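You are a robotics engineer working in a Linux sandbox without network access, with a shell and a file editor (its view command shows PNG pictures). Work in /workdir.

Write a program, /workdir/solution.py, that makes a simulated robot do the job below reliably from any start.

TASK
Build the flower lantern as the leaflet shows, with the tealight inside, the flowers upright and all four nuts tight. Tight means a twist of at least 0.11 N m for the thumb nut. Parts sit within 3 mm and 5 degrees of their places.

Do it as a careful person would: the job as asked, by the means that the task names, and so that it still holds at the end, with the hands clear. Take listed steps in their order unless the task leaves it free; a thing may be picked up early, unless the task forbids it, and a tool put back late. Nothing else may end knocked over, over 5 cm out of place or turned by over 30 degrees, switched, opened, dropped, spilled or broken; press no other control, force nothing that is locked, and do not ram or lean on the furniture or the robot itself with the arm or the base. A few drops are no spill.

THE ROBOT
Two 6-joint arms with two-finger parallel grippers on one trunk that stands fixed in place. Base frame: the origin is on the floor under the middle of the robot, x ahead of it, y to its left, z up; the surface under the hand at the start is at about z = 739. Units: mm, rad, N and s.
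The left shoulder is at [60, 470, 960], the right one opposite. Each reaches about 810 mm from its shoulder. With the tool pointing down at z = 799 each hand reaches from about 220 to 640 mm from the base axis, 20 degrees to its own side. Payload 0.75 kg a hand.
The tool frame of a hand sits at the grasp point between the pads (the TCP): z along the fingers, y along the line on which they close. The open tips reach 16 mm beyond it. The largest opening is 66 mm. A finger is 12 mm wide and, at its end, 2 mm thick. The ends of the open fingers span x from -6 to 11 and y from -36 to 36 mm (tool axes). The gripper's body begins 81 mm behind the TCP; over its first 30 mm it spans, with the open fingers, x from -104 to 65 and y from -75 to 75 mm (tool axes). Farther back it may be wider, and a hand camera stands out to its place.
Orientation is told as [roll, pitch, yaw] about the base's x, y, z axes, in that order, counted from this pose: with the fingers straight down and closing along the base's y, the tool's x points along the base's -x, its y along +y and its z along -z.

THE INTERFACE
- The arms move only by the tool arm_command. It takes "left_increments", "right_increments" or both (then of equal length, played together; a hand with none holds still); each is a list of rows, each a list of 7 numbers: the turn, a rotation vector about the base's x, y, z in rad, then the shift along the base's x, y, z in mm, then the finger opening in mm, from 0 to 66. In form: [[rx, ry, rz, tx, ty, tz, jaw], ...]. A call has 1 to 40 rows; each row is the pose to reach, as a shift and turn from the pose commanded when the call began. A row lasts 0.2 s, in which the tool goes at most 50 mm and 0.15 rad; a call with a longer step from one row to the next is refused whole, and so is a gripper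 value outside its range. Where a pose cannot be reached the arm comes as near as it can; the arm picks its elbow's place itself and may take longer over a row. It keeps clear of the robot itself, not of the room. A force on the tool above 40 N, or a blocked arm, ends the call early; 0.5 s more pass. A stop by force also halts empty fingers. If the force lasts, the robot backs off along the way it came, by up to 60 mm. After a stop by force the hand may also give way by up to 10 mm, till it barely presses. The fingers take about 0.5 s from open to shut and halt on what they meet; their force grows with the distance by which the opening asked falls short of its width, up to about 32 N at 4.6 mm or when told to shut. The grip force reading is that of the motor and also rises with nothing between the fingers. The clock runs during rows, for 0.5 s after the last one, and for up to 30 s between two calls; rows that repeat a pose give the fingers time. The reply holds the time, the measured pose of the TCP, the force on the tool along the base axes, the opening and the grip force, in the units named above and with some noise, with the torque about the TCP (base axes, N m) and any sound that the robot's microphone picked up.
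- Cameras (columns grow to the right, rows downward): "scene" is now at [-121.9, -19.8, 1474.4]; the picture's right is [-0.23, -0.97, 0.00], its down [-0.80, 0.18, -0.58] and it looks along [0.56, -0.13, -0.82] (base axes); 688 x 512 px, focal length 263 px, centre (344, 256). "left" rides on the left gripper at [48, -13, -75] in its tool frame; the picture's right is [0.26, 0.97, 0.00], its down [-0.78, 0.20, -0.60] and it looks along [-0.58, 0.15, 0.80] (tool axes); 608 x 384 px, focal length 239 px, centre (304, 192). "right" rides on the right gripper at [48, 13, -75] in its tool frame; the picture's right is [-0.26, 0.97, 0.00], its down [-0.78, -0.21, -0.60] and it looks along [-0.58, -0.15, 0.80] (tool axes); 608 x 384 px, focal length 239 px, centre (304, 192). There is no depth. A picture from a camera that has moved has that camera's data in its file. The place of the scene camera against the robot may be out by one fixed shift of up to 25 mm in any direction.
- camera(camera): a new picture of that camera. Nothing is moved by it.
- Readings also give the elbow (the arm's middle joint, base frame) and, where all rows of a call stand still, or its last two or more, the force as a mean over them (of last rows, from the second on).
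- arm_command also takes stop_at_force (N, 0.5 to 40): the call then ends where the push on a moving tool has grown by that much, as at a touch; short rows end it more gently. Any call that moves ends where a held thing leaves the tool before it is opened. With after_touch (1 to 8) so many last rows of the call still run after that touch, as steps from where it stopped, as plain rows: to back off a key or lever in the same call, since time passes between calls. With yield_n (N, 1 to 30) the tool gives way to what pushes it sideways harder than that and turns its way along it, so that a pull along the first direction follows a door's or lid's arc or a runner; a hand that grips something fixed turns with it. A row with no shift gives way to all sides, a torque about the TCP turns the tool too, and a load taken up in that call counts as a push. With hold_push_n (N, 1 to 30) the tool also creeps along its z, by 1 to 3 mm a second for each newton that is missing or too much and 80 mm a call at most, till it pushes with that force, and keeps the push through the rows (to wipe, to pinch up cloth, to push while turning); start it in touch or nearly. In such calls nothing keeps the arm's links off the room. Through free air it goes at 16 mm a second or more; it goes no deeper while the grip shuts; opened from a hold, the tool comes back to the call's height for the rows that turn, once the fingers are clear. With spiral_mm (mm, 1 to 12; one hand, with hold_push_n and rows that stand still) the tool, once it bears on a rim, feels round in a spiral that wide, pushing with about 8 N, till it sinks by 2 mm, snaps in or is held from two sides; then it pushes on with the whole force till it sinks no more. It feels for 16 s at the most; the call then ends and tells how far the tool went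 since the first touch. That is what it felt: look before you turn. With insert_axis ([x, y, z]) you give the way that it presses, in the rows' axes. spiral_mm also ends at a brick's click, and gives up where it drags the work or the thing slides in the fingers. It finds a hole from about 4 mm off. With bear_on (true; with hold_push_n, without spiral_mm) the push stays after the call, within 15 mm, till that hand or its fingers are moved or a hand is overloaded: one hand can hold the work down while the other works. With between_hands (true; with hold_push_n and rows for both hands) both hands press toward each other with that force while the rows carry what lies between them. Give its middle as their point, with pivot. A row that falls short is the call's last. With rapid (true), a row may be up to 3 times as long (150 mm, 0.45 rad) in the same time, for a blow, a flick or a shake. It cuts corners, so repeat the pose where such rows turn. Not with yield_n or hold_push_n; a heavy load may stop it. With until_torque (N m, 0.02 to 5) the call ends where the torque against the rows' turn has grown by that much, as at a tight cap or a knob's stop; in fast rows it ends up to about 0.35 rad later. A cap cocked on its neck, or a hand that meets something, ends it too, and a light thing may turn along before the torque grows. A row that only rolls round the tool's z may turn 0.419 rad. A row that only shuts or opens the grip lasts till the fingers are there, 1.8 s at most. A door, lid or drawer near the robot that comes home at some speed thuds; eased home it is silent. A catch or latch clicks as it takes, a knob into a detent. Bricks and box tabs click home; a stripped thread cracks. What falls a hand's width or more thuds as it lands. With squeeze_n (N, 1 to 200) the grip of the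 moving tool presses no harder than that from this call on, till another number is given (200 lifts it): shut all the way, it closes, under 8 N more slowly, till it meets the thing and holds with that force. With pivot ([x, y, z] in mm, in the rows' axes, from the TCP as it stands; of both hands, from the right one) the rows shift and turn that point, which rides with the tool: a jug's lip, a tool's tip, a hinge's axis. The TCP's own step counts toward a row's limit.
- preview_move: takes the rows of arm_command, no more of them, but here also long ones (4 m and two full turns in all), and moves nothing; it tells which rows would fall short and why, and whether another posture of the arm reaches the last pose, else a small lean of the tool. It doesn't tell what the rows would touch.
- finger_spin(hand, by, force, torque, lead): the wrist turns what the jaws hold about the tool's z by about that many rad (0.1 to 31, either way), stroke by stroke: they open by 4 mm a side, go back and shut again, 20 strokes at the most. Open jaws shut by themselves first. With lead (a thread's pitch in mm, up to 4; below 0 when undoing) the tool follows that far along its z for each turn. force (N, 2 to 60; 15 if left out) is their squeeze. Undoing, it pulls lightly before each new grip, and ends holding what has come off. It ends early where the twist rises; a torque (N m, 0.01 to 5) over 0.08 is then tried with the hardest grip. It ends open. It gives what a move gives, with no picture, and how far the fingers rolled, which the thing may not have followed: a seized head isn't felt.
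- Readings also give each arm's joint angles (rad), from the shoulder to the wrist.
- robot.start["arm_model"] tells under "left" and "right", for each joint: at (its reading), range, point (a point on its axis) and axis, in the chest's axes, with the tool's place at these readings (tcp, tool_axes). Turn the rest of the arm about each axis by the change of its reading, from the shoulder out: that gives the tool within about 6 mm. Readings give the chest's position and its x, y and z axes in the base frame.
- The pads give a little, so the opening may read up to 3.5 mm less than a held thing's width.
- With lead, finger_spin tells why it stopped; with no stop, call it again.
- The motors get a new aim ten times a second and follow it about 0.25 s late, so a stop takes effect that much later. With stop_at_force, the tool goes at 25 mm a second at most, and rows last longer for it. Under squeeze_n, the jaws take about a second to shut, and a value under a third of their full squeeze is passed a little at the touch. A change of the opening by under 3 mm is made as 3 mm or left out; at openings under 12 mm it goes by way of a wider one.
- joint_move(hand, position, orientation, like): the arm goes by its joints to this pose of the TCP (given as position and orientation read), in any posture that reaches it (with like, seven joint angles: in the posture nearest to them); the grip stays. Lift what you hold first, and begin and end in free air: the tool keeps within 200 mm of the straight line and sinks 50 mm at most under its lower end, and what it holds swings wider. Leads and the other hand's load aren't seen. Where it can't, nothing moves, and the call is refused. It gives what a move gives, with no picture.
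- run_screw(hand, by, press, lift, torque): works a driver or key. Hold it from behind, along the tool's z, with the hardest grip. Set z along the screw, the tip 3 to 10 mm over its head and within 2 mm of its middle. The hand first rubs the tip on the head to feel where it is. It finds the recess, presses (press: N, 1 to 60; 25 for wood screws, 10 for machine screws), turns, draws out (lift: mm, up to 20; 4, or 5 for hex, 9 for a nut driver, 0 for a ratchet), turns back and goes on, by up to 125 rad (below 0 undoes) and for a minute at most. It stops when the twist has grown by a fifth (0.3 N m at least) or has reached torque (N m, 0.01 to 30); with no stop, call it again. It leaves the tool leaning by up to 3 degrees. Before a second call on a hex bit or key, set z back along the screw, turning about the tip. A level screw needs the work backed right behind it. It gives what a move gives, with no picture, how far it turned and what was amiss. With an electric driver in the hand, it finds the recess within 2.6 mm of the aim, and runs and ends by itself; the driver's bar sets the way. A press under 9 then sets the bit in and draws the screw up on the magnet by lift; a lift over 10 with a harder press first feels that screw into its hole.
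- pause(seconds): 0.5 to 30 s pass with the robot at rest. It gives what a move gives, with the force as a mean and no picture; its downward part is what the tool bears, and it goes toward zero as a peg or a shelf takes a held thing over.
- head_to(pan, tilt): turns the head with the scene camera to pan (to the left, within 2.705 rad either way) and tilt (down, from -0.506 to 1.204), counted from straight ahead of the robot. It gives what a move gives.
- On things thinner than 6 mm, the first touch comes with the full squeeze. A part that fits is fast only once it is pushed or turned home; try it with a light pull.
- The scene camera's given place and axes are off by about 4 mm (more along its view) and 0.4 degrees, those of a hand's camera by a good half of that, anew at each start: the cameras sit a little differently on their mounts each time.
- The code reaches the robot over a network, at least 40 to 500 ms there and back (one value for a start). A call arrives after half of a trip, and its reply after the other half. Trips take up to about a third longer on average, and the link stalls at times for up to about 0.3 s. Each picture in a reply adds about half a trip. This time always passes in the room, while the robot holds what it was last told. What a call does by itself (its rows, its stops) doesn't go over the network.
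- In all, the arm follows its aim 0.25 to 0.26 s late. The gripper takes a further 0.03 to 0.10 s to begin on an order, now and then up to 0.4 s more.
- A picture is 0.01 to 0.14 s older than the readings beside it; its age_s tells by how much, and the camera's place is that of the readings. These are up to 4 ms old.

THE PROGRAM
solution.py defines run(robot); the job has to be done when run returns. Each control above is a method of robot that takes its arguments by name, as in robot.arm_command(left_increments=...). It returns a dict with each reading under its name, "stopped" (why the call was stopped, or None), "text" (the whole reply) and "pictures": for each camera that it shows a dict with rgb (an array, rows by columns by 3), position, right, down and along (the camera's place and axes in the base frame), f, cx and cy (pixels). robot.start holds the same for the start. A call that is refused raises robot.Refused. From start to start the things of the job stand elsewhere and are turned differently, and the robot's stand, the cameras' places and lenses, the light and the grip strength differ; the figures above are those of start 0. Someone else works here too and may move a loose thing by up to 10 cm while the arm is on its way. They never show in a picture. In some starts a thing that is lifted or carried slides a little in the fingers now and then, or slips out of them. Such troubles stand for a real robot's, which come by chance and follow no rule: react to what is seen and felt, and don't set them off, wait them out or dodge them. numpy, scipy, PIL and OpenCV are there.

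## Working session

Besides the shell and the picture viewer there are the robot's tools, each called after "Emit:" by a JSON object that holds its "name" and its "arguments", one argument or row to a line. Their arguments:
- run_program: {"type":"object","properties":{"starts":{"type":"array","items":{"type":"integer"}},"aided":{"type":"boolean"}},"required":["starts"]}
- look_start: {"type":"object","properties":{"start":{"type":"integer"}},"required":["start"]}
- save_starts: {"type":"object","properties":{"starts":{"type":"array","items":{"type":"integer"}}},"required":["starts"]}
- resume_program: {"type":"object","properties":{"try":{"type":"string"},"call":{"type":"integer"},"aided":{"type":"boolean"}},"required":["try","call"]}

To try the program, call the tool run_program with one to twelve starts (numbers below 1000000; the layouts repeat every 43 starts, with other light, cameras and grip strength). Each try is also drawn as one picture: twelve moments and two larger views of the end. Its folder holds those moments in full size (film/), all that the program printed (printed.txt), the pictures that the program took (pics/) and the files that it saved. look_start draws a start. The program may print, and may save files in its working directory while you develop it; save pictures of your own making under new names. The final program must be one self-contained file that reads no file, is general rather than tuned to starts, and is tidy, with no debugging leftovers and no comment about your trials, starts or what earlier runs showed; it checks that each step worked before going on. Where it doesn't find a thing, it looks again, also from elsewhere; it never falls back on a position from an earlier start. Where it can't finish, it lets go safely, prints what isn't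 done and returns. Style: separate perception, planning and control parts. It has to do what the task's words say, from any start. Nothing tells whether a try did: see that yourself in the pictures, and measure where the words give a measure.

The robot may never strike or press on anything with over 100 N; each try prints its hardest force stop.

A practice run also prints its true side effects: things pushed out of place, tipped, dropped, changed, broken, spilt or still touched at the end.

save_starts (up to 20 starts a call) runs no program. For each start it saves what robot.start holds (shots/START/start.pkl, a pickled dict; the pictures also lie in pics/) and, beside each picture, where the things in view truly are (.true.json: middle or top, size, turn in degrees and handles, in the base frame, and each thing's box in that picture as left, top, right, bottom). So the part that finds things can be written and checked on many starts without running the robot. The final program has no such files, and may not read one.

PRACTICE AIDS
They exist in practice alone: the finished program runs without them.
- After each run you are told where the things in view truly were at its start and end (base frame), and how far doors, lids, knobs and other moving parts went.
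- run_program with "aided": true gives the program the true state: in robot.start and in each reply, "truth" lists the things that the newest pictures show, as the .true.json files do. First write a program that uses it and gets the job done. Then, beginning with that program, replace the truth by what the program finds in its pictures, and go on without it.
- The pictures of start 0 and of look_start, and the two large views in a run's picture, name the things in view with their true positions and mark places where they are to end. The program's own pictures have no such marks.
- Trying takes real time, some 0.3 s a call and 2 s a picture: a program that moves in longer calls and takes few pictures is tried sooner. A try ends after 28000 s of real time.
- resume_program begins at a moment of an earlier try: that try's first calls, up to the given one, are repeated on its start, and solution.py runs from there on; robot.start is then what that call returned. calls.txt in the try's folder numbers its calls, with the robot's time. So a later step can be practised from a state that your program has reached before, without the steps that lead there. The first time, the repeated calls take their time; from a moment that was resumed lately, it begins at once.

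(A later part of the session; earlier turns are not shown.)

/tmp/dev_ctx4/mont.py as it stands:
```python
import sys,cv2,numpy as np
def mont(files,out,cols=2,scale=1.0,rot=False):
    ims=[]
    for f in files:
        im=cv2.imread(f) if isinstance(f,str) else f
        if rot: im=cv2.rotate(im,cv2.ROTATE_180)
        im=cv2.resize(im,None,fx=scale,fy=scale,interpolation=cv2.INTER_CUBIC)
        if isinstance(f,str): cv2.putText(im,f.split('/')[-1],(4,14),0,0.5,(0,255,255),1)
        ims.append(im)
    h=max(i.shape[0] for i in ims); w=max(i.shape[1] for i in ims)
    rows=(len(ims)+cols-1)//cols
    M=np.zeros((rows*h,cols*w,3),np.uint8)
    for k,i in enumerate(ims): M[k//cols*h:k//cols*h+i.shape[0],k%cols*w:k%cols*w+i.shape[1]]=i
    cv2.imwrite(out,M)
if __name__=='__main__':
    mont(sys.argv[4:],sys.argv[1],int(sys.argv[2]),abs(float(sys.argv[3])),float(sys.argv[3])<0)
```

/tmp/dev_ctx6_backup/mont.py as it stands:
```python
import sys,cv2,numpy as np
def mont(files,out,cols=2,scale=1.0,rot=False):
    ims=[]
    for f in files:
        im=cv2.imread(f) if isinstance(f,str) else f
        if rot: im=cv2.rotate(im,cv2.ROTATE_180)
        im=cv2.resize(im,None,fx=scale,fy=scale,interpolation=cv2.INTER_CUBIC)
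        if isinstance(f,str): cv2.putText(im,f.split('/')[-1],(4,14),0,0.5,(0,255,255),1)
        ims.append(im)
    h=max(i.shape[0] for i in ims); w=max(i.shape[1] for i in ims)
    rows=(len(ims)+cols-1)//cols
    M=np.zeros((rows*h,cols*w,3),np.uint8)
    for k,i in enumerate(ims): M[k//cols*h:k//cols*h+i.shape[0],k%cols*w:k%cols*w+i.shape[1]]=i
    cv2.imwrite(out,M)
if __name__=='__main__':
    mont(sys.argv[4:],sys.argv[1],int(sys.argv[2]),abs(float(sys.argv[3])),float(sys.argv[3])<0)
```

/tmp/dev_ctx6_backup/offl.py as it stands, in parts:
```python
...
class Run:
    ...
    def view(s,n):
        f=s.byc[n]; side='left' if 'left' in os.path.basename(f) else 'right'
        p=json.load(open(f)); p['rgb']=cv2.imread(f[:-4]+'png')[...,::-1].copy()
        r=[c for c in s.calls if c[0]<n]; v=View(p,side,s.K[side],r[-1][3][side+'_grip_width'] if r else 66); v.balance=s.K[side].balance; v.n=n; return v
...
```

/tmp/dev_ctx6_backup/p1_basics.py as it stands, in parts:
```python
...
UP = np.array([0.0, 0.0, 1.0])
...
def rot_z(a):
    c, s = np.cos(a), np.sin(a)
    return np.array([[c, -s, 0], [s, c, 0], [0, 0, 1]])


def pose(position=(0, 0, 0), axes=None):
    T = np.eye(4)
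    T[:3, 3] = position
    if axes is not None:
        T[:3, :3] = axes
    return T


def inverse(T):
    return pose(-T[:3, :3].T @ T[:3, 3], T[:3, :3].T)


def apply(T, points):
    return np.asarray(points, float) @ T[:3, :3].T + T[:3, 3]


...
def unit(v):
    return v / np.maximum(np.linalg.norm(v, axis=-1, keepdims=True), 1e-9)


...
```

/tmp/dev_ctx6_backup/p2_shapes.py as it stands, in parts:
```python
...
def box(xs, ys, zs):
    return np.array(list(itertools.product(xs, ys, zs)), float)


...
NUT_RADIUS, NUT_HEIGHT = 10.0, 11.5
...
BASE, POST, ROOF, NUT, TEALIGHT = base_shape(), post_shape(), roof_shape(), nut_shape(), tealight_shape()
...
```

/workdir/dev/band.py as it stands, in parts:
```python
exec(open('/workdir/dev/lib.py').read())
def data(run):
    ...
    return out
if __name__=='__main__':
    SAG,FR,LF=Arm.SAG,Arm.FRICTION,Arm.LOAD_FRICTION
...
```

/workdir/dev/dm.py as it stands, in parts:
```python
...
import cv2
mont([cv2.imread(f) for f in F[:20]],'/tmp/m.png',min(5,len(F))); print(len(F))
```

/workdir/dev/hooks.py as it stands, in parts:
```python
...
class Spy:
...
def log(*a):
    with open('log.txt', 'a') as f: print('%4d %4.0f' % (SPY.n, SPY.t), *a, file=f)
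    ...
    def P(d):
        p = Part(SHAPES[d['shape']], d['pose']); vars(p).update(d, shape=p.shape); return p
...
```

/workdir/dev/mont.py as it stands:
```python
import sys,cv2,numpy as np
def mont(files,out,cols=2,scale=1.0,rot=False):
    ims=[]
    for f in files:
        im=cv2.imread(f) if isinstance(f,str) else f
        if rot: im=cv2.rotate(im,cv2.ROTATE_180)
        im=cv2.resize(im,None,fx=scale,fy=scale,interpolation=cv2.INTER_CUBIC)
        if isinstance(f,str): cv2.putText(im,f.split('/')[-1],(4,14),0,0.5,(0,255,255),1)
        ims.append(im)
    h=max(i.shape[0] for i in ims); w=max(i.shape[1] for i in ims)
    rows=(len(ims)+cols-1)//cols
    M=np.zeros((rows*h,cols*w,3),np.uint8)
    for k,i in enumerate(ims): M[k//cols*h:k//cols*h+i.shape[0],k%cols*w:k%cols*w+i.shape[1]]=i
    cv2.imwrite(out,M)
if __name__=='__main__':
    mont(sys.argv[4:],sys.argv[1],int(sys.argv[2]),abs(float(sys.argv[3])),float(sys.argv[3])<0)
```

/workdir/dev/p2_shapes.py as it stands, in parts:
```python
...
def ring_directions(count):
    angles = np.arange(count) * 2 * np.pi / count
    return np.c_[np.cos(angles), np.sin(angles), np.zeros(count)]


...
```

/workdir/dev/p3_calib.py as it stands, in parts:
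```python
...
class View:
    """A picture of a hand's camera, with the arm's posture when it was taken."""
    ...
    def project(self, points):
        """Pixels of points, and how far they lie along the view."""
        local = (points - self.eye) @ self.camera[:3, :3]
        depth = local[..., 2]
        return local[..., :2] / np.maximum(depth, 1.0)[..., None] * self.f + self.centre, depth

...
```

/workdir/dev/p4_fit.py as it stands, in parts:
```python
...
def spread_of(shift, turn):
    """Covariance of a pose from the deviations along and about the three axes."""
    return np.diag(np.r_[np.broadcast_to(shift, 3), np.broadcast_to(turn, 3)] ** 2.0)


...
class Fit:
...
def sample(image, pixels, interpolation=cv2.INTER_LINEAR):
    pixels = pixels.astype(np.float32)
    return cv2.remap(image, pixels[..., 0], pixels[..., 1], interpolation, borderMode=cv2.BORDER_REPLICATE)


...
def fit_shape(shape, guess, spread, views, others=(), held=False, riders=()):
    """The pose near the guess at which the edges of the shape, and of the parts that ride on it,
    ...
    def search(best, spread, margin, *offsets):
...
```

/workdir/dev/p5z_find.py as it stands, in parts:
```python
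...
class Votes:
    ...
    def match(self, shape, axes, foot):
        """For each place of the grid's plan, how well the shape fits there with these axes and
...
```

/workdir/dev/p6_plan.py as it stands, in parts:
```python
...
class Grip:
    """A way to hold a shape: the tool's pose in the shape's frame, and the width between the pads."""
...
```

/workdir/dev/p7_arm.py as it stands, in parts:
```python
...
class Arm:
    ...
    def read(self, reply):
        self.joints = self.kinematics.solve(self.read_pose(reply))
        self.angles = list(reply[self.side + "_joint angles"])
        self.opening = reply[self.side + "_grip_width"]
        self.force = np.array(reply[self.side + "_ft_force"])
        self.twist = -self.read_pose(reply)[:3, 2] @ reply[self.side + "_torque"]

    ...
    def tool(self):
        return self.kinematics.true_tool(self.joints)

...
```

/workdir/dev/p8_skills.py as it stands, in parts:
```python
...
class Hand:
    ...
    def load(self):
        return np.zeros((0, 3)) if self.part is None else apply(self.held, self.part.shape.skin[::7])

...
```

```bash
cd /workdir; sed -n 1,95p dev/p3_calib.py; cat dev/p4_fit.py
```

```text
# ======================================================================================
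# Perception: pictures and self-calibration
# ======================================================================================

def camera_pose(picture):
    u, _, vt = np.linalg.svd(np.array([picture["right"], picture["down"], picture["along"]], float).T)
    return pose(picture["position"], u @ vt)


class View:
    """A picture of a hand's camera, with the arm's posture when it was taken."""

    def __init__(self, picture, side, kinematics, opening):
        self.rgb = np.asarray(picture["rgb"], np.uint8)
        self.f = picture["f"]
        self.centre = np.array([picture["cx"], picture["cy"]]) - 0.5
        self.side, self.kinematics, self.opening = side, kinematics, opening
        self.joints = kinematics.solve(camera_pose(picture) @ inverse(kinematics.mount))
        self.balance = np.ones(3)
        self.locate()

    def locate(self):
        self.tool = self.kinematics.true_tool(self.joints)
        self.camera = self.tool @ self.kinematics.camera_in_tool()
        self.eye = self.camera[:3, 3]

    def moved_to(self, tool):
        """The view's geometry with the tool at another pose."""
        view = copy.copy(self)
        view.free, view.tool, view.camera = self.free, tool, tool @ self.kinematics.camera_in_tool()
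        view.eye = view.camera[:3, 3]
        return view

    def project(self, points):
        """Pixels of points, and how far they lie along the view."""
        local = (points - self.eye) @ self.camera[:3, :3]
        depth = local[..., 2]
        return local[..., :2] / np.maximum(depth, 1.0)[..., None] * self.f + self.centre, depth

    def shows(self, point):
        pixel, depth = self.project(point)
        return depth > 40 and sample(self.free, pixel[None, None], cv2.INTER_NEAREST)[0, 0] > 0

    def rays(self, pixels):
        flat = (np.asarray(pixels, float) - self.centre) / self.f
        return unit(np.concatenate([flat, np.ones(flat.shape[:-1] + (1,))], -1) @ self.camera[:3, :3].T)

    def uncovered(self, *loads, margin=5):
        """The pixels that the hand's own fingers and loads, points in its frame, leave free."""
        mask = np.ones(self.rgb.shape[:2], np.uint8)
        for points in (finger_corners(self.opening, -1), finger_corners(self.opening, 1), *loads):
            pixels, depth = self.project(apply(self.tool, points))
            cv2.fillConvexPoly(mask, cv2.convexHull(pixels[depth > 8].round().astype(np.int32)), 0)
        return cv2.erode(mask, np.ones((2 * margin + 1,) * 2), borderValue=0)

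    def tints(self):
        """Logarithms of red over green and of green over blue, and the brightness."""
        r, g, b = (cv2.GaussianBlur(self.rgb, (0, 0), 0.6).astype(np.float32) * self.balance + 4).transpose(2, 0, 1)
        return np.log(r / g), np.log(g / b), (r + g + b) / 3

    def colours(self):
        """How well each pixel fits each of COLOURS, from 0 to 255."""
        warm, yellow, bright = self.tints()
        red = warm - 0.55 * yellow
        above = lambda value, level, soft: np.clip(0.5 + (value - level) / soft, 0, 1)
        white = above(-np.hypot(warm, yellow), -0.2, 0.1) * above(bright, 70, 40)
        amid_white = cv2.morphologyEx(white, cv2.MORPH_CLOSE, cv2.getStructuringElement(cv2.MORPH_ELLIPSE, (17, 17)))
        maps = (above(red, 0.10, 0.08) * above(yellow, 0.03, 0.08) * above(-bright, -175, 30),
                np.maximum(above(red, 0.09, 0.08), above(-yellow, -0.2, 0.1) * above(bright, 190, 30)),
                above(red, 0.10, 0.08),
                np.maximum(above(yellow, 0.80, 0.20), above(yellow, 0.24, 0.10) * above(bright, 212, 20)) * above(-red, 0.04, 0.10),
                white,
                above(-abs(red), -0.09, 0.06) * above(-abs(yellow - 0.47), -0.24, 0.08) * above(bright, 60, 20),
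                above(yellow, 0.35, 0.2) * above(warm, 0.2, 0.1) * amid_white,
                np.ones_like(red))
        return (255 * np.array(maps)).astype(np.uint8)

    def free(self):
        return self.uncovered()


def feature_tracks(views, masks):
    """Points of the room that several views show: lists of (view's index, pixel)."""
    sift = cv2.SIFT_create(1500, contrastThreshold=0.012, enable_precise_upscale=True)
    pixels, descriptors = [], []
    for view, mask in zip(views, masks):
        keys, d = sift.detectAndCompute(cv2.cvtColor(view.rgb, cv2.COLOR_RGB2GRAY), mask.astype(np.uint8))
        pixels.append(np.array([k.pt for k in keys]).reshape(-1, 2))
        descriptors.append(None if len(keys) < 10 else np.sqrt(d / d.sum(1, keepdims=True)))
    parent = {}



# ======================================================================================
# Perception: fitting a shape to the edges in pictures
# ======================================================================================

HUE_STRESSED = 2 * np.eye(3) - np.ones((3, 3)) / 3  # so that shadows count for less


def spread_of(shift, turn):
    """Covariance of a pose from the deviations along and about the three axes."""
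    return np.diag(np.r_[np.broadcast_to(shift, 3), np.broadcast_to(turn, 3)] ** 2.0)


def carried(spread, lever):
    """The covariance of a pose whose origin lies by lever from that of the given one."""
    transfer = np.eye(6)
    transfer[:3, 3:] = np.cross(np.eye(3), lever).T
    return transfer @ spread @ transfer.T


class Fit:
    """A fitted pose and its covariance; support is the share of the expected edges that was
    found, and seen is their length in pixels."""

    def __init__(self, T, spread, support=0.0, seen=0.0):
        self.pose, self.spread, self.support, self.seen = T, spread, support, seen


def sample(image, pixels, interpolation=cv2.INTER_LINEAR):
    pixels = pixels.astype(np.float32)
    return cv2.remap(image, pixels[..., 0], pixels[..., 1], interpolation, borderMode=cv2.BORDER_REPLICATE)


def expected_edges(shape, T, view, others, held):
    """Where the view should show edges of the shape at T (in the tool's frame if it is held):
    pixels, normals, colours, whether they are outline, lengths, and slopes by a step of T."""
    frame = view.tool if held else np.eye(4)
    world = frame @ T
    eye = apply(inverse(world), view.eye)
    points, along, outward, colours = shape.outline(eye)
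    pixels, depth = view.project(apply(world, points))
    keep = (depth > 30) & (sample(view.free, pixels[None], cv2.INTER_NEAREST)[0] > 0)
    keep[keep] = ~shape.hides(points[keep], eye)
    for other in others:
        if keep.any():
            into = inverse(other.pose)
            keep[keep] = ~other.shape.hides(apply(into @ world, points[keep]), apply(into, view.eye))
    points, along, outward, colours, pixels, depth = (a[keep] for a in (points, along, outward, colours, pixels, depth))
    way = view.project(apply(world, points + along))[0] - pixels
    normals = unit(way) @ [[0, 1], [-1, 0]]
    aside = ((view.project(apply(world, points + outward))[0] - pixels) * normals).sum(1)
    normals[aside < 0] *= -1
    slant = -(normals * (pixels - view.centre)).sum(1) / view.f
    by_shift = np.c_[normals, slant] * (view.f / depth)[:, None] @ view.camera[:3, :3].T @ frame[:3, :3]
    slopes = np.c_[by_shift, np.cross(points @ T[:3, :3].T, by_shift)]
    return pixels, normals, colours, outward.any(1), np.linalg.norm(way, axis=1) * shape.spacing, slopes


def edges_across(view, pixels, normals, colours, is_outline, reach, count):
    """Offsets and strengths of the likeliest edges along each normal."""
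    offsets = np.arange(-reach - 1.5, reach + 1.6, 0.5)
    places = pixels[:, None] + offsets[:, None] * normals[:, None]
    along = (normals @ [[0, 1], [-1, 0]])[:, None]
    image = view.rgb.astype(np.float32)
    profile = sum(sample(image, places + k * along, cv2.INTER_CUBIC) for k in (-0.9, 0, 0.9)) / 3
    change = np.linalg.norm((profile[:, 2:] - profile[:, :-2]) @ HUE_STRESSED, axis=2)
    own = np.zeros(places.shape[:2])
    for colour in np.unique(colours):
        own[colours == colour] = sample(view.colours[colour], places[colours == colour]) / 255
    before, here, after = change[:, 1:-3], change[:, 2:-2], change[:, 3:-1]
    contrast = here / (profile[:, 3:-3].mean(2) + 25)
    inner, outer = own[:, :-6], own[:, 6:]
    plain = (colours == COLOURS.index("any"))[:, None]
    suits = np.where(is_outline[:, None], inner * (1 - 0.5 * outer * ~plain), 0.6 * np.maximum(inner, outer))
    strengths = contrast ** 2 / (contrast ** 2 + 0.15 ** 2) * (0.1 + 0.9 * suits) * ((here >= before) & (here > after))
    strengths *= sample(view.free, places[:, 3:-3], cv2.INTER_NEAREST)
    peaks = offsets[3:-3] + 0.25 * (before - after) / np.minimum(before - 2 * here + after, -1e-6)
    best = np.argsort(-strengths, axis=1)[:, :count]
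    return np.take_along_axis(peaks, best, 1), np.take_along_axis(strengths, best, 1)


def group_edges(members, T, view, others, held):
    """expected_edges of several parts whose poses are given in the frame T."""
    placed, rows = [Part(member.shape, T @ member.pose) for member in members], []
    for part in placed:
        *row, slopes = expected_edges(part.shape, part.pose, view, [*others, *(p for p in placed if p is not part)], held)
        slopes[:, 3:] += np.cross(part.pose[:3, 3] - T[:3, 3], slopes[:, :3])
        rows.append((*row, slopes))
    return [np.concatenate(column) for column in zip(*rows)]


def fit_shape(shape, guess, spread, views, others=(), held=False, riders=()):
    """The pose near the guess at which the edges of the shape, and of the parts that ride on it,
    lie best on those in the views.

    A seventh unknown, by how many pixels outlines seem too wide, is fitted along.
    """
    members = [Part(shape, np.eye(4)), *riders]
    prior = np.zeros((7, 7))
    prior[:6, :6], prior[6, 6] = spread + 1e-10 * np.eye(6), 0.2 ** 2
    firmness, T = np.linalg.inv(prior), guess
    for wide in (True, False, False):
        rows = []
        for view in views:
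            pixels, normals, colours, is_outline, lengths, slopes = group_edges(members, T, view, others, held)
            if len(pixels) >= 8:
                doubt = np.sqrt(np.percentile((slopes @ spread * slopes).sum(1), 90))
                reach = np.clip(round(2.5 * doubt), 3, 28) if wide else 3
                lengths = np.minimum(lengths, 3.0)
                rows.append((np.c_[slopes, is_outline], lengths, lengths / max(6.0, lengths.sum() / 80), np.full(len(pixels), reach),
                             *edges_across(view, pixels, normals, colours, is_outline, reach, 5 if wide else 3)))
        if not rows:
            return Fit(guess, spread)
        slopes, lengths, weights, reach, peaks, strengths = (np.concatenate(column) for column in zip(*rows))
        back = np.r_[difference(guess, T), 0]
        steps, blurs = np.zeros((1, 7)), (0.9, 0.7, 0.6, 0.6)

        def matches(blur):
            misses = peaks.astype(np.float32) - (steps @ slopes.T).astype(np.float32)[..., None]
            return strengths.astype(np.float32) * np.exp(-0.5 * np.minimum((misses / np.float32(blur)) ** 2, 50))

        def best(blur, count):
            gain = np.log1p(matches(blur).max(2) / 0.2) @ weights
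            return steps[np.argsort(0.5 * ((steps - back) @ firmness * (steps - back)).sum(1) - gain)[:count]]

        if wide:
            blur = max(1.0, np.median(reach) / 6)
            draws = np.random.default_rng(0).normal(size=(int(np.clip(4e5 / len(peaks), 60, 40 * np.median(reach))), 7))
            steps = np.vstack([steps, 1.2 * draws @ np.linalg.cholesky(prior).T])
            steps, blurs = best(blur, 10), np.geomspace(blur, 0.7, 8)
        for blur in blurs:
            shares = matches(blur)
            shares = shares / (shares.sum(2, keepdims=True) + 0.15) * (weights / (0.6 * blur) ** 2)[:, None]
            normal = (slopes.T * shares.sum(2)[:, None]) @ slopes + firmness
            steps = np.linalg.solve(normal, ((shares * peaks).sum(2) @ slopes + firmness @ back)[..., None])[..., 0]
        steps = best(0.7, 1)
        T = moved(T, steps[0, :6])
    found = np.minimum(matches(0.8)[0].max(1) / 0.4, 1)
    counts = lengths * (0.4 + 0.6 * slopes[:, 6])
    return Fit(T, np.linalg.inv(normal[0])[:6, :6], found @ counts / counts.sum(), lengths.sum())


def fit_racked(guess, shift, views, others):
    """Fits a pane that stands on its edge in a rack, where it may lean either way."""
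    own = np.kron(np.eye(2), levelled(guess)[:3, :3])
    spread = own @ spread_of([shift, shift / 2, 0.7], [0.025, 0.003, 0.015]) @ own.T
    guesses = [levelled(guess) @ pose(axes=rot_x(lean)) for lean in (0.075, -0.075, 0)]
    return max((fit_shape(PANE, T, spread, views, others) for T in guesses), key=lambda fit: fit.support)


def fit_held(shape, held, view, pivoted=False):
    """Fits a part in the tool's frame; between the pads it may have slid down, or turned if it was pushed.
    Where that doesn't explain the view, the part is looked for farther off."""
    pads = np.array([2.0, 0.0, 8.0])
    down = unit(-view.tool[2, :3] * [1, 0, 1])

    def search(best, spread, margin, *offsets):
        for turn, aside, slide in itertools.product(*offsets):
            guess = pose(pads + slide * down + [aside, 0, 0], rot_y(turn)) @ pose(-pads) @ held
            fit = fit_shape(shape, guess, carried(spread, guess[:3, 3] - pads), [view], held=True)
            if best is None or fit.support > best.support + margin:
                best = fit
            if best.support > 0.9:
                break
        return best

    spread = spread_of([0.5, 0.3, 0.5], [0.004, 0.03 if pivoted else 0.003 if shape is NUT else 0.015, 0.004 if shape is PANE else 0.02])
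    spread[:3, :3] += 2.5 ** 2 * np.outer(down, down)
    near = search(None, spread, 0.08, (0, -0.1, 0.1, -0.2, 0.2) if pivoted else (0,), (0,), (0, 6, 12))
    if near.support > (0.72 if shape is PANE else 0.55) or shape is NUT:
        return near
    far = search(None, spread + spread_of([2.5, 0, 1.5], [0, 0.035, 0]), 0.02, (0, -0.1, 0.1), (0, -7, 7), (0, 9, -7))
    return far if far.support > near.support + 0.12 else near
```

```bash
cd /workdir; grep -n "symmetries\|as_released\|NUT" dev/p1*.py dev/p5*.py dev/hooks.py dev/plansim.py dev/smoke.py | cut -c1-190; grep -n -A6 "^def levelled\|^def tilt_of\|^def resting\|^def yaw_of\|^def standing" dev/p*.py | cut -c1-170; cat dev/hooks.py
```

```text
dev/p5_world.py:17:    NUT: [pose(place + UP * (POST_TOP + ROOF_PLATE)) for place in ROD_PLACES],
dev/p5_world.py:21:         ROOF: ROD_TOP - POST_TOP, NUT: ROD_TOP - POST_TOP - ROOF_PLATE}
dev/p5z_find.py:59:        margin = 12 if part.shape is NUT else 8 if part.shape is BASE else 5
dev/p5z_find.py:108:    mark, anchor = (NUT, NUT.middle) if shape is NUT else (FLAME, FLAME.middle + UP * FLAME_FOOT)
dev/p5z_find.py:109:    feet = bench.level + anchor[2] - mark.middle[2] - np.arange(0, 13 if shape is NUT else 25, 3)
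dev/p5z_find.py:116:        turns += [rot(np.pi / 2 * out) for out in ring_directions(12)[:6 if shape is NUT else 12]]
dev/p5z_find.py:160:        accept(shape, fit, bench, 0.45 if shape is NUT else 0.58)
dev/p5z_find.py:189:               for turn in sorted(symmetries(BASE), key=lambda turn: abs(wrap(yaw_of(T @ turn) - yaw_of(last))))]
dev/p5z_find.py:209:    if shape is NUT and off[2] < ENTRY[NUT] or off[2] < slack and tilt_of(best.pose) < 0.03 * slack:
dev/p5z_find.py:210:        part.seat, part.pose = seat, raised(bench.seat_pose(shape, seat), off[2] * (shape is NUT))
dev/p5z_find.py:219:    bench.parts = [part for part in bench.lantern() if part.shape is not NUT or part.tight] + in_hands
dev/p5z_find.py:228:    for shape in (ROOF, POST, PANE, NUT, TEALIGHT):
dev/hooks.py:6:NAMES = {'lantern base': BASE, 'battery tealight': TEALIGHT, 'lantern roof': ROOF, 'grooved post': POST, 'flower pane': PANE, 'thumb nut': NUT}
dev/hooks.py:60:SHAPES = {s.name: s for s in (BASE, POST, ROOF, NUT, TEALIGHT, PANE, RACK, BOARD)}
dev/plansim.py:4:NAMES={'lantern base':BASE,'battery tealight':TEALIGHT,'lantern roof':ROOF,'grooved post':POST,'flower pane':PANE,'thumb nut':NUT}
dev/plansim.py:22:        s.bench.move_base(moved(s.bench.base.pose,rng.normal(size=6)*np.array([1,1,0,0,0,0.01])*(3 if p.shape is NUT else 1)))
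dev/plansim.py:42:    if bench.missing(NUT): bench.parts.append(Part(NUT,standing(c[0]-100,c[1]-120,750.4) if n!=3 else standing(504,-323,750.4)))
dev/plansim.py:48:    for p in b.parts+b.racks: cv2.fillConvexPoly(im,cv2.convexHull(f(p.skin)),{BASE:(0,80,160),ROOF:(0,160,0),NUT:(0,200,255),PANE:(255,0,255),TEALIGHT:(200,200,0)}.get(p.s
dev/plansim.py:63:                rough=[(s[0],round(np.degrees(g.tilt))) for s in SIDES for g in GRIPS[p.shape] if P.rough_costs(s,p.pose@symmetries(p.shape)@g.tool,[LIFT*UP],STAND_OFF).min
dev/p1_basics.py:98:def yaw_of(T):
dev/p1_basics.py-99-    return np.arctan2(T[1, 0] - T[0, 1], T[0, 0] + T[1, 1])
dev/p1_basics.py-100-
dev/p1_basics.py-101-
dev/p1_basics.py:102:def tilt_of(T):
dev/p1_basics.py-103-    return np.arccos(np.clip(T[2, 2], -1, 1))
dev/p1_basics.py-104-
dev/p1_basics.py-105-
dev/p1_basics.py:106:def standing(x, y, z, yaw=0.0):
dev/p1_basics.py-107-    return pose((x, y, z), rot_z(yaw))
dev/p1_basics.py-108-
dev/p1_basics.py-109-
dev/p1_basics.py:110:def levelled(T):
dev/p1_basics.py-111-    return standing(*T[:3, 3], yaw_of(T))
dev/p1_basics.py-112-
dev/p1_basics.py-113-
dev/p1_basics.py-114-def turn_between(a, b):
dev/p1_basics.py-115-    """The shortest rotation that takes direction a to direction b."""
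dev/p1_basics.py-116-    axis = np.cross(a, b)
--
dev/p5z_find.py:90:def resting(shape, axes, ground):
dev/p5z_find.py-91-    """The height of the origin of a shape that lies on the ground with these axes."""
dev/p5z_find.py-92-    return ground - (shape.skin @ axes[2]).min()
dev/p5z_find.py-93-
dev/p5z_find.py-94-
dev/p5z_find.py-95-def flat_guesses(shape, votes, bench, count, fallen):
dev/p5z_find.py-96-    """Likely poses of a part with flat sides, in lists of one: standing or, a post, fallen."""


# ---- development hooks
import os, pickle, time, traceback, io
np.set_printoptions(precision=2, suppress=True, linewidth=200)
NAMES = {'lantern base': BASE, 'battery tealight': TEALIGHT, 'lantern roof': ROOF, 'grooved post': POST, 'flower pane': PANE, 'thumb nut': NUT}
SPY = None
class Spy:
    def __init__(s, r):
        s.r = r; s.start = r.start; s.Refused = r.Refused; s.truth = []; s.seen = {}; s.n = CALL0; s.t = 0; s.pics = 0; s.note(r.start); s.calls = []
    def note(s, rep):
        T = rep.get('truth')
        s.t = rep.get('t', s.t)
        if T: s.truth = T if isinstance(T, list) else sum(T.values(), []); s.watch()
    def watch(s):
        B = [t for t in s.truth if t['name'] == 'lantern base' and 'centre' in t]
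        if not B: return
        b = B[0]; near = [t for t in s.truth if t['name'] in NAMES and 'centre' in t and t is not b and np.hypot(t['centre'][0] - b['centre'][0], t['centre'][1] - b['centre'][1]) < 64 and t['centre'][2] < 880]
        for t in [b] + near:
            if t['name'] == 'thumb nut': continue
            a = np.degrees(np.arctan2(t['centre'][1] - b['centre'][1], t['centre'][0] - b['centre'][0]))
            key = t['name'][-4:] + ('@%d' % (round(a / 45) * 45) if NAMES[t['name']] in (POST, PANE) else '')
            usual = {'base': 809, 'ight': 786, 'post': 810, 'pane': 813, 'roof': 877}[key[:4]]
            now = (t['centre'][2] - usual, t['tilt'])
            was = s.seen.get(key, (0, 0))
            if abs(now[0] - was[0]) >= 2 or abs(now[1] - was[1]) >= 2:
                s.seen[key] = now
                with open('watch.txt', 'a') as f: print(s.n, round(s.t), key, *now, file=f)
    def __getattr__(s, n):
        f = getattr(s.r, n)
        def g(**k):
            s.n += 1
            rep = f(**k); s.note(rep)
            if n != 'camera':
                s.calls.append((s.n, n, k, {a: b for a, b in rep.items() if a not in ('pictures', 'truth')}))
                if rep.get('stopped'): log('      STOP', rep['stopped'])
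            return rep
        return g
def log(*a):
    with open('log.txt', 'a') as f: print('%4d %4.0f' % (SPY.n, SPY.t), *a, file=f)
def txt(T): return "(%.1f %.1f %.1f yaw %.1f tilt %.1f)" % (*T[:3, 3], np.degrees(yaw_of(T)), np.degrees(tilt_of(T)))
def mm(d): return (d * [1, 1, 1, 1e3, 1e3, 1e3]).round(1)
def truth_note(): return ''
def log_trouble(): log('TROUBLE', traceback.format_exc().strip().split('\n')[-1], [l.split(', in ')[-1] for l in traceback.format_exc().split('\n') if ', in ' in l])
def debug(view, shape, T, others, held, riders=(), support=0):
    size = 300
    px = group_edges([Part(shape, np.eye(4)), *riders], T, view, others, held)[0]
    W = view.tool @ T if held else T
    if len(px): c = (px.min(0) + px.max(0)) / 2; r = (px.max(0) - px.min(0)).max() / 2 + 14
    else: c = view.project(W[:3, 3])[0]; r = 80
    s = size / 2 / r; M = np.array([[s, 0, size / 2 - c[0] * s], [0, s, size / 2 - c[1] * s]])
    im = cv2.warpAffine(view.rgb[..., ::-1].copy(), M, (size, size), flags=cv2.INTER_CUBIC); im = ((im / 255.) ** 0.7 * 255).astype(np.uint8)
    for p in px: cv2.circle(im, tuple(int(round(a * 16)) for a in (p - c) * s + size / 2), 11, (0, 255, 0), -1, cv2.LINE_AA, 4)
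    cv2.putText(im, '%d %s%s %.2f' % (SPY.n, shape.name, ' held' * held, support), (4, 16), 0, 0.55, (0, 255, 255), 2)
    os.makedirs('dbg', exist_ok=True); cv2.imwrite('dbg/%04d_%s.jpg' % (SPY.n, shape.name), im)
    mine = [t for t in SPY.truth if NAMES.get(t['name']) is shape and 'centre' in t]
    if mine:
        m = apply(W, shape.middle); t = min(mine, key=lambda t: np.linalg.norm(m - t['centre']))
        log('        true', t['centre'], t['yaw'], t['tilt'], 'mine-true', (m - t['centre']).round(1))
SHAPES = {s.name: s for s in (BASE, POST, ROOF, NUT, TEALIGHT, PANE, RACK, BOARD)}
def plain(B):
    parts = B.bench.parts
    P = lambda p: dict(vars(p), shape=p.shape.name)
    return dict(board=B.bench.board, parts=[P(p) for p in parts], racks=[P(p) for p in B.bench.racks],
                top={k: v for k, v in vars(B).items() if isinstance(v, (int, bool, float))},
                arms={k: dict(mount=h.arm.kinematics.mount, errors=h.arm.kinematics.errors, stand=h.arm.kinematics.stand, bias=h.arm.bias, jaw=h.arm.jaw, balance=h.arm.balance, order=h.arm.order,
                              part=None if h.part is None else parts.index(h.part), held=h.held, grip=None if h.part is None else GRIPS[h.part.shape].index(h.grip)) for k, h in B.hands.items()})
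def restore(B, S):
    def P(d):
        p = Part(SHAPES[d['shape']], d['pose']); vars(p).update(d, shape=p.shape); return p
    B.bench.board = S['board']; B.bench.parts = [P(d) for d in S['parts']]; B.bench.base = B.bench.parts[0]; B.bench.racks = [P(d) for d in S['racks']]
    vars(B).update(S['top'])
    for k, h in B.hands.items():
        a = S['arms'][k]; K = h.arm.kinematics; K.mount, K.errors, K.stand = a['mount'], a['errors'], a['stand']
        h.arm.bias, h.arm.jaw, h.arm.balance, h.arm.order = a['bias'], a['jaw'], a['balance'], a['order']
        if a['part'] is not None: h.part = B.bench.parts[a['part']]; h.held = a['held']; h.grip = GRIPS[h.part.shape][a['grip']]
_step, _run, _init, _look_round, _take_charge = Builder.step, run, Builder.__init__, Builder.look_round, Arm.take_charge
STATE = {}
def step(self):
    os.makedirs('state', exist_ok=True); pickle.dump(plain(self), open('state/%04d.pkl' % SPY.n, 'wb'))
    pickle.dump(SPY.calls, open('calls.pkl', 'wb'))
    if STOP(self): raise SystemExit
    _step(self)
def init(self, robot):
    _init(self, robot)
    if RESUME: restore(self, pickle.load(open(RESUME, 'rb')))
def look_round(self):
    if RESUME and not STATE: STATE[0] = 1; return
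    _look_round(self)
Builder.step, Builder.__init__, Builder.look_round = step, init, look_round
def run(robot):
    global SPY
    SPY = Spy(robot); t = time.time(); c = time.process_time()
    if RESUME:
        Arm.take_charge = lambda s: _take_charge(s) if STATE else None
        r = dict(robot.start)
        if 'left_position' not in r: r = dict(SPY.pause(seconds=0.5))
        pic = dict(position=[0, 0, 0], right=[1, 0, 0], down=[0, 1, 0], along=[0, 0, 1])
        r['pictures'] = dict(left=pic, right=pic); SPY.start = r
    try: _run(SPY)
    except SystemExit: print('stopped')
    except Exception: print(traceback.format_exc()[-1500:])
    pickle.dump(SPY.calls, open('calls.pkl', 'wb'))
    print('calls %d sim %.0f real %.0f cpu %.0f' % (SPY.n, SPY.t, time.time() - t, time.process_time() - c))
```

```bash
cd /workdir; export OMP_NUM_THREADS=1 OPENBLAS_NUM_THREADS=1; cat > /tmp/n1.py <<'E'
exec(open('/workdir/dev/offl.py').read())
out=[]
for d in sorted(glob.glob('/workdir/runs/03[13]_start*')):
    L=open(d+'/log.txt').read().split('\n'); R=None; cur=None
    for i,l in enumerate(L):
        m=re.search(r'(BUILD|SHIFT) (\w+) .* (left|right) (-?\d+)',l)
        if m: cur=(int(m[4]),0) if m[2]=='nut' else None
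        if 'TROUBLE' in l or ' above ' in l: cur=None
        if cur and re.match(r'\s*\d+\s+\d+\s+(gripped|held) ',l):
            n=int(l.split()[0]); tl=next(x for x in L[i+1:i+4] if 'true' in x); tilt=int(tl.split(']')[1].split()[1])
            R=R or Run(os.path.basename(d))
            try: v=R.view(n)
            except Exception as e: continue
            g=Grip(UP * NUT_HEIGHT / 2, (0, 0, 12.5), 2 * NUT_RADIUS, np.radians(cur[0]), gap=7)
            fit=fit_shape(NUT,g.held,spread_of([1.5,0.5,2],[0.005,0.02,0.01]),[v],held=True)
            out.append((os.path.basename(d),n,cur[0],tilt,fit.support,v.tool@fit.pose,dict(rgb=v.rgb,f=v.f,centre=v.centre,camera=v.camera,eye=v.eye,balance=v.balance)))
pickle.dump(out,open('/tmp/nutviews.pkl','wb')); print(len(out)); print([(o[0][4:],o[1],o[2],o[3]) for o in out if o[3]>30])
E
time python3 /tmp/n1.py
```

```text
312
[('start55', 759, -80, 90), ('start55', 761, -80, 90), ('start55', 763, -80, 34), ('start58', 826, -60, 90), ('start58', 828, -60, 90), ('start58', 830, -60, 34), ('start59', 978, 0, 151), ('start59', 980, 0, 151), ('start109', 492, -60, 39), ('start109', 494, -60, 39), ('start109', 496, -60, 32), ('start109', 604, -80, 89), ('start109', 606, -80, 89), ('start109', 608, -80, 147), ('start109', 627, 0, 180), ('start109', 629, 0, 180), ('start109', 631, 0, 179), ('start109', 634, 0, 180), ('start50', 784, 60, 37), ('start50', 786, 60, 37), ('start63', 69, -50, 47), ('start63', 71, -50, 47), ('start67', 692, -10, 180), ('start67', 694, -10, 180), ('start67', 696, -10, 180), ('start67', 710, 0, 180), ('start67', 712, 0, 180), ('start67', 714, 0, 180), ('start67', 717, 0, 180)]
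real	0m16.275s
user	0m12.991s
sys	0m2.817s
```

```bash
cd /workdir; export OMP_NUM_THREADS=1 OPENBLAS_NUM_THREADS=1; cat > /tmp/n2.py <<'E'
exec(open('/workdir/dev/lib.py').read())
D=pickle.load(open('/tmp/nutviews.pkl','rb'))
def V(d):
    v=View.__new__(View); vars(v).update(d); return v
def patch(v,T):
    eye=apply(inverse(T),v.eye); top=eye[2]>NUT_HEIGHT/2
    g=np.arange(-7,7.01,0.2); P=np.stack([*np.meshgrid(g,g),np.full((len(g),len(g)),NUT_HEIGHT*top)],-1)
    a=np.arctan2(eye[1],eye[0]); P=P@rot_z(a).T
    im=sample(v.rgb.astype(np.float32),v.project(apply(T,P))[0],cv2.INTER_CUBIC)
    return im, np.degrees(np.arccos(abs(unit(eye-UP*NUT_HEIGHT*top)[2])))
if __name__=='__main__':
    ims=[]; rng=np.random.default_rng(1)
    sel=[o for o in D if o[3]>30]+[D[k] for k in rng.permutation(len(D)) if D[k][3]<30][:67]
    for o in sel:
        im,ob=patch(V(o[6]),o[5]); im=(np.clip(im/ (np.median(im.max(2))*1.6),0,1)**0.7*255).astype(np.uint8)[...,::-1]
        im=cv2.resize(im,(126,126),interpolation=cv2.INTER_CUBIC); cv2.putText(im,'%s:%d t%d'%(o[0][9:],o[1],o[3]),(1,10),0,0.38,(255,255,255),1); cv2.putText(im,'%.0f'%ob,(1,122),0,0.38,(255,255,255),1); ims.append(im)
    cv2.imwrite('/tmp/m.png',np.vstack([np.hstack(ims[k:k+12]) for k in range(0,96,12)]))
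E
python3 /tmp/n2.py
```

```text
(no output)
```

View /tmp/m.png

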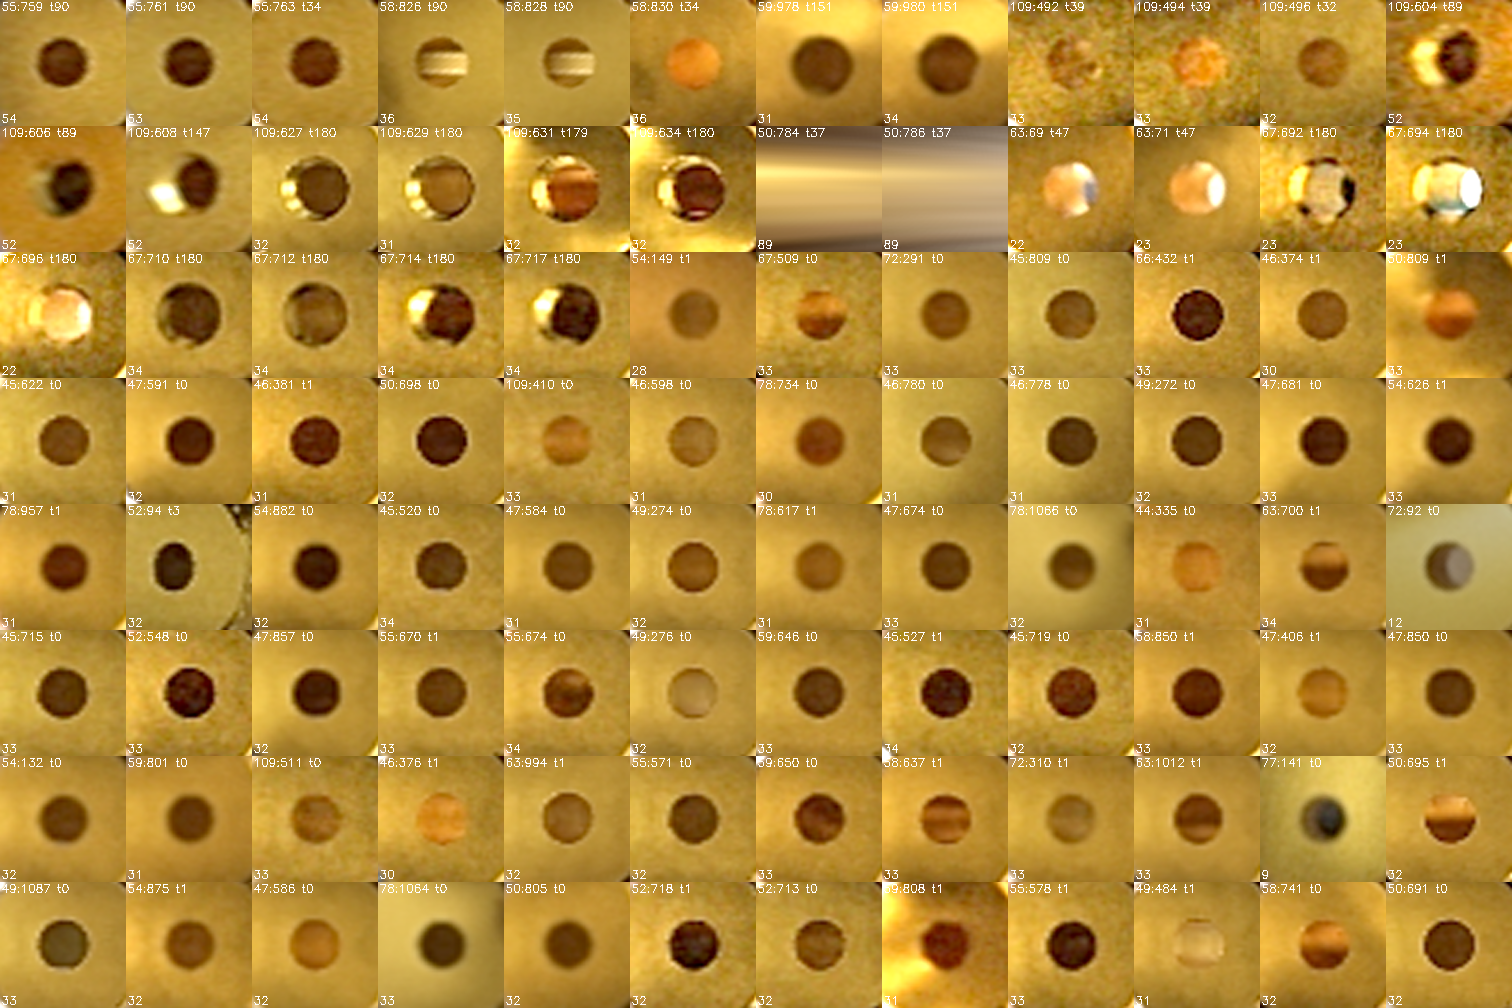

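```bash
cd /workdir; export OMP_NUM_THREADS=1 OPENBLAS_NUM_THREADS=1; cat > /tmp/n3.py <<'E'
exec(open('/tmp/n2.py').read().split("if __name__")[0])
def mouth(view, T, rr=(2.75,3.6)):
    face = T @ pose(UP * NUT_HEIGHT * (apply(inverse(T), view.eye)[2] > 0))
    centres, image = box(*[np.linspace(-0.6, 0.6, 7)] * 2, (0,)), view.rgb.astype(np.float32)
    def rim(radius):
        inner, outer = (sample(image, view.project(apply(face, centres[:, None] + r * ring_directions(32)))[0], cv2.INTER_CUBIC) for r in (radius - 0.3, radius + 0.3))
        return np.sqrt(np.linalg.norm(outer - inner, axis=2)).mean(1).max()**2
    return [rim(r) for r in rr]
rows=[]
for o in D:
    v=V(o[6]); ob=patch(v,o[5])[1]
    if ob>65: continue
    a,b=mouth(v,o[5]); under=o[3]>120 or (o[0].endswith('109') and o[1] in (604,606))
    rows.append((under,b/a,o[0][9:],o[1],round(ob),round(o[4],2)))
print('under',[(round(float(r[1]),2),)+r[2:] for r in sorted(rows) if r[0]])
print('top',[(round(float(r[1]),2),)+r[2:] for r in sorted(rows) if not r[0]][-15:])
print(np.percentile([r[1] for r in rows if not r[0]],[5,50,95]))
E
python3 /tmp/n3.py
```

```text
under [(0.57, '67', 696, 22, np.float64(0.69)), (0.74, '109', 606, 52, np.float64(0.87)), (0.91, '109', 634, 32, np.float64(0.74)), (0.91, '67', 694, 23, np.float64(0.73)), (0.94, '109', 608, 52, np.float64(0.93)), (1.02, '67', 692, 23, np.float64(0.68)), (1.15, '109', 604, 52, np.float64(0.8)), (1.24, '109', 631, 32, np.float64(0.77)), (1.27, '109', 629, 31, np.float64(0.99)), (1.31, '67', 717, 34, np.float64(0.73)), (1.43, '109', 627, 32, np.float64(0.96)), (1.54, '67', 714, 34, np.float64(0.77)), (1.78, '59', 980, 34, np.float64(0.91)), (1.81, '59', 978, 31, np.float64(0.85)), (2.3, '67', 710, 34, np.float64(0.95)), (2.88, '67', 712, 34, np.float64(0.81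))]
top [(0.55, '52', 802, 32, np.float64(0.99)), (0.55, '78', 619, 31, np.float64(0.78)), (0.55, '59', 494, 31, np.float64(0.87)), (0.55, '59', 501, 31, np.float64(0.72)), (0.59, '54', 877, 33, np.float64(0.94)), (0.62, '72', 327, 28, np.float64(0.5)), (0.62, '109', 494, 33, np.float64(0.7)), (0.63, '49', 484, 31, np.float64(0.65)), (0.63, '72', 534, 31, np.float64(0.56)), (0.67, '109', 492, 33, np.float64(0.81)), (0.67, '59', 496, 31, np.float64(0.76)), (0.69, '59', 498, 31, np.float64(0.79)), (1.15, '52', 92, 31, np.float64(0.74)), (1.25, '52', 94, 32, np.float64(0.77)), (1.57, '52', 96, 32, np.float64(0.8))]
[0.22 0.28 0.54]
```

```bash
cd /workdir; export OMP_NUM_THREADS=1 OPENBLAS_NUM_THREADS=1; cat > /tmp/n3.py <<'E'
exec(open('/tmp/n2.py').read().split("if __name__")[0])
def rims(view, T, rr, h):
    face = T @ pose(UP * NUT_HEIGHT * (apply(inverse(T), view.eye)[2] > 0))
    centres, image = box(*[np.linspace(-0.6, 0.6, 7)] * 2, (0,)), view.rgb.astype(np.float32)
    def rim(radius):
        inner, outer = (sample(image, view.project(apply(face, centres[:, None] + r * ring_directions(32)))[0], cv2.INTER_CUBIC) for r in (radius - h, radius + h))
        return np.linalg.norm(outer - inner, axis=2)
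    return [rim(r) for r in rr]
S=[]
for o in D:
    v=V(o[6]); ob=patch(v,o[5])[1]
    if ob>65: continue
    S.append((o[3]>120 or (o[0].endswith('109') and o[1] in (604,606)),o[0][9:]+':%d'%o[1],rims(v,o[5],(2.75,3.5,3.7,5.0),0.3)))
def rep(name,f):
    r=sorted((round(float(f(*s[2])),2),s[0],s[1]) for s in S)
    print(name,'\n  under',[x[::2] for x in r if x[1]][:7],'\n  top',[x[::2] for x in r if not x[1]][-8:])
med=lambda a,q=50: np.percentile(a,q,axis=1).max()
for q in (30,50,70):
    rep('q%d 3.5/2.75'%q,lambda a,b,c,d: med(b,q)/med(a,q))
    rep('q%d 3.7/5'%q,lambda a,b,c,d: med(c,q)/med(d,q))
    rep('q%d both'%q,lambda a,b,c,d: (med(b,q)-med(d,q))/med(a,q))
E
python3 /tmp/n3.py; sed -n '/^  8[0-9] /,/^ 10[0-9] /p' runs/031_start52/log.txt | head -20 | cut -c1-150
```

```text
q30 3.5/2.75 
  under [(0.42, '109:606'), (0.48, '67:696'), (0.7, '67:694'), (0.72, '109:608'), (1.07, '109:604'), (1.12, '67:692'), (1.38, '109:634')] 
  top [(0.56, '54:877'), (0.57, '52:802'), (0.59, '59:498'), (0.62, '109:492'), (0.68, '52:94'), (0.68, '59:496'), (0.73, '109:494'), (1.18, '52:96')]
q30 3.7/5 
  under [(3.3, '67:696'), (3.55, '109:606'), (3.71, '109:604'), (5.42, '67:694'), (5.47, '67:692'), (5.6, '109:608'), (5.71, '109:631')] 
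  top [(3.11, '63:1010'), (3.14, '49:918'), (3.17, '49:307'), (3.2, '49:1087'), (3.4, '55:761'), (3.5, '49:925'), (3.67, '63:1008'), (4.24, '51:71')]
q30 both 
  under [(0.32, '109:606'), (0.35, '67:696'), (0.57, '109:608'), (0.58, '67:694'), (0.77, '109:604'), (0.87, '67:692'), (1.1, '109:631')] 
  top [(0.23, '109:494'), (0.23, '63:71'), (0.24, '59:501'), (0.25, '59:496'), (0.26, '63:69'), (0.32, '59:498'), (0.4, '72:94'), (0.43, '52:96')]
q50 3.5/2.75 
  under [(0.51, '67:696'), (0.83, '109:634'), (0.91, '109:606'), (0.95, '67:692'), (0.95, '67:694'), (1.09, '109:608'), (1.1, '109:604')] 
  top [(0.55, '72:327'), (0.57, '109:494'), (0.63, '59:496'), (0.65, '109:492'), (0.66, '54:877'), (0.71, '52:92'), (0.8, '52:94'), (1.19, '52:96')]
q50 3.7/5 
  under [(3.08, '109:604'), (3.12, '67:696'), (4.87, '67:692'), (5.32, '67:694'), (5.6, '109:631'), (6.1, '109:606'), (6.38, '109:634')] 
  top [(3.13, '50:566'), (3.27, '49:925'), (3.31, '49:653'), (3.32, '63:71'), (3.35, '49:650'), (3.39, '63:1008'), (3.47, '55:761'), (4.35, '51:71')]
q50 both 
  under [(0.37, '67:696'), (0.67, '109:634'), (0.74, '67:692'), (0.76, '109:604'), (0.8, '109:606'), (0.8, '67:694'), (0.94, '109:608')] 
  top [(0.3, '46:583'), (0.3, '63:71'), (0.3, '72:94'), (0.32, '59:496'), (0.33, '59:498'), (0.35, '46:581'), (0.38, '52:94'), (0.53, '52:96')]
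q70 3.5/2.75 
  under [(0.83, '67:692'), (0.83, '67:694'), (0.86, '67:696'), (0.87, '109:634'), (0.96, '59:978'), (1.0, '109:606'), (1.01, '109:604')] 
  top [(0.84, '44:335'), (0.84, '46:583'), (0.84, '72:94'), (0.88, '72:308'), (0.9, '59:498'), (2.41, '52:92'), (2.44, '52:94'), (3.25, '52:96')]
q70 3.7/5 
  under [(2.35, '109:604'), (3.95, '67:696'), (4.13, '67:692'), (5.34, '109:631'), (5.57, '109:634'), (5.67, '67:714'), (5.71, '67:710')] 
  top [(6.28, '49:925'), (6.31, '72:90'), (7.06, '72:92'), (8.84, '72:94'), (9.1, '51:71'), (9.48, '46:765'), (10.7, '51:69'), (10.8, '46:583')]
q70 both 
  under [(0.57, '109:604'), (0.61, '67:692'), (0.7, '109:634'), (0.72, '67:694'), (0.72, '67:696'), (0.85, '109:631'), (0.85, '59:978')] 
  top [(0.7, '59:498'), (0.75, '46:765'), (0.75, '58:826'), (0.75, '72:94'), (0.77, '46:583'), (2.1, '52:92'), (2.12, '52:94'), (2.81, '52:96')]
  82  133    locate nut (345.2 -285.8 751.1 yaw 30.1 tilt 0.1) [-0.5  0.5 -0.2  0.1  1.   0. ] 0.91 302
  82  133         true [341.0, -291.0, 756.0] -61.0 0 mine-true [4.2 5.2 0.9]
  82  133 sites 22.2 [(408, 24), (408, 24), (408, -96), (408, -96), (408, -96)]
  82  133 SHIFT nut (318.3 -77.4 740.1 yaw 0.0 tilt 3.2) -> (344.3 -226.6 751.3 yaw 0.4 tilt 0.0) right 0 3.5
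  84  138    locate nut (322.3 -76.7 738.2 yaw 0.0 tilt 14.6) [   4.1    0.8   -1.9   11.8 -304.3    4. ] 0.98 268
  84  138         true [315.0, -81.0, 745.0] 81.0 0 mine-true [ 5.9  4.4 -1.2]
  90  145    at grip [-0.1 -1.8 -2.4 -1.7  2.   2.8]
  91  146    width 17.2
  92  146    gripped [ 0.5  0.6 -0.9  0.9  1.7  2.7] 0.79 174
  94  148    held [ 0.  -0.   0.  -0.8  0.9 -1.8] 0.76 174
  94  148         true [316.0, -82.0, 767.0] 82.0 3 mine-true [ 4.8  4.7 -2.3]
  96  151    held [ 0.3 -0.2 -0.4 -0.9  0.7 -1.1] 0.78 177
  96  151         true [340.0, -232.0, 786.0] 113.0 14 mine-true [ 4.2  4.5 -1.1]
  98  154    put -0.7 [-5.6 -2.6 18.3]
 102  158    locate nut (341.2 -227.5 750.8 yaw 45.1 tilt 0.1) [-1.6 -0.2 -0.5 -0.2  1.   0. ] 0.88 311
```

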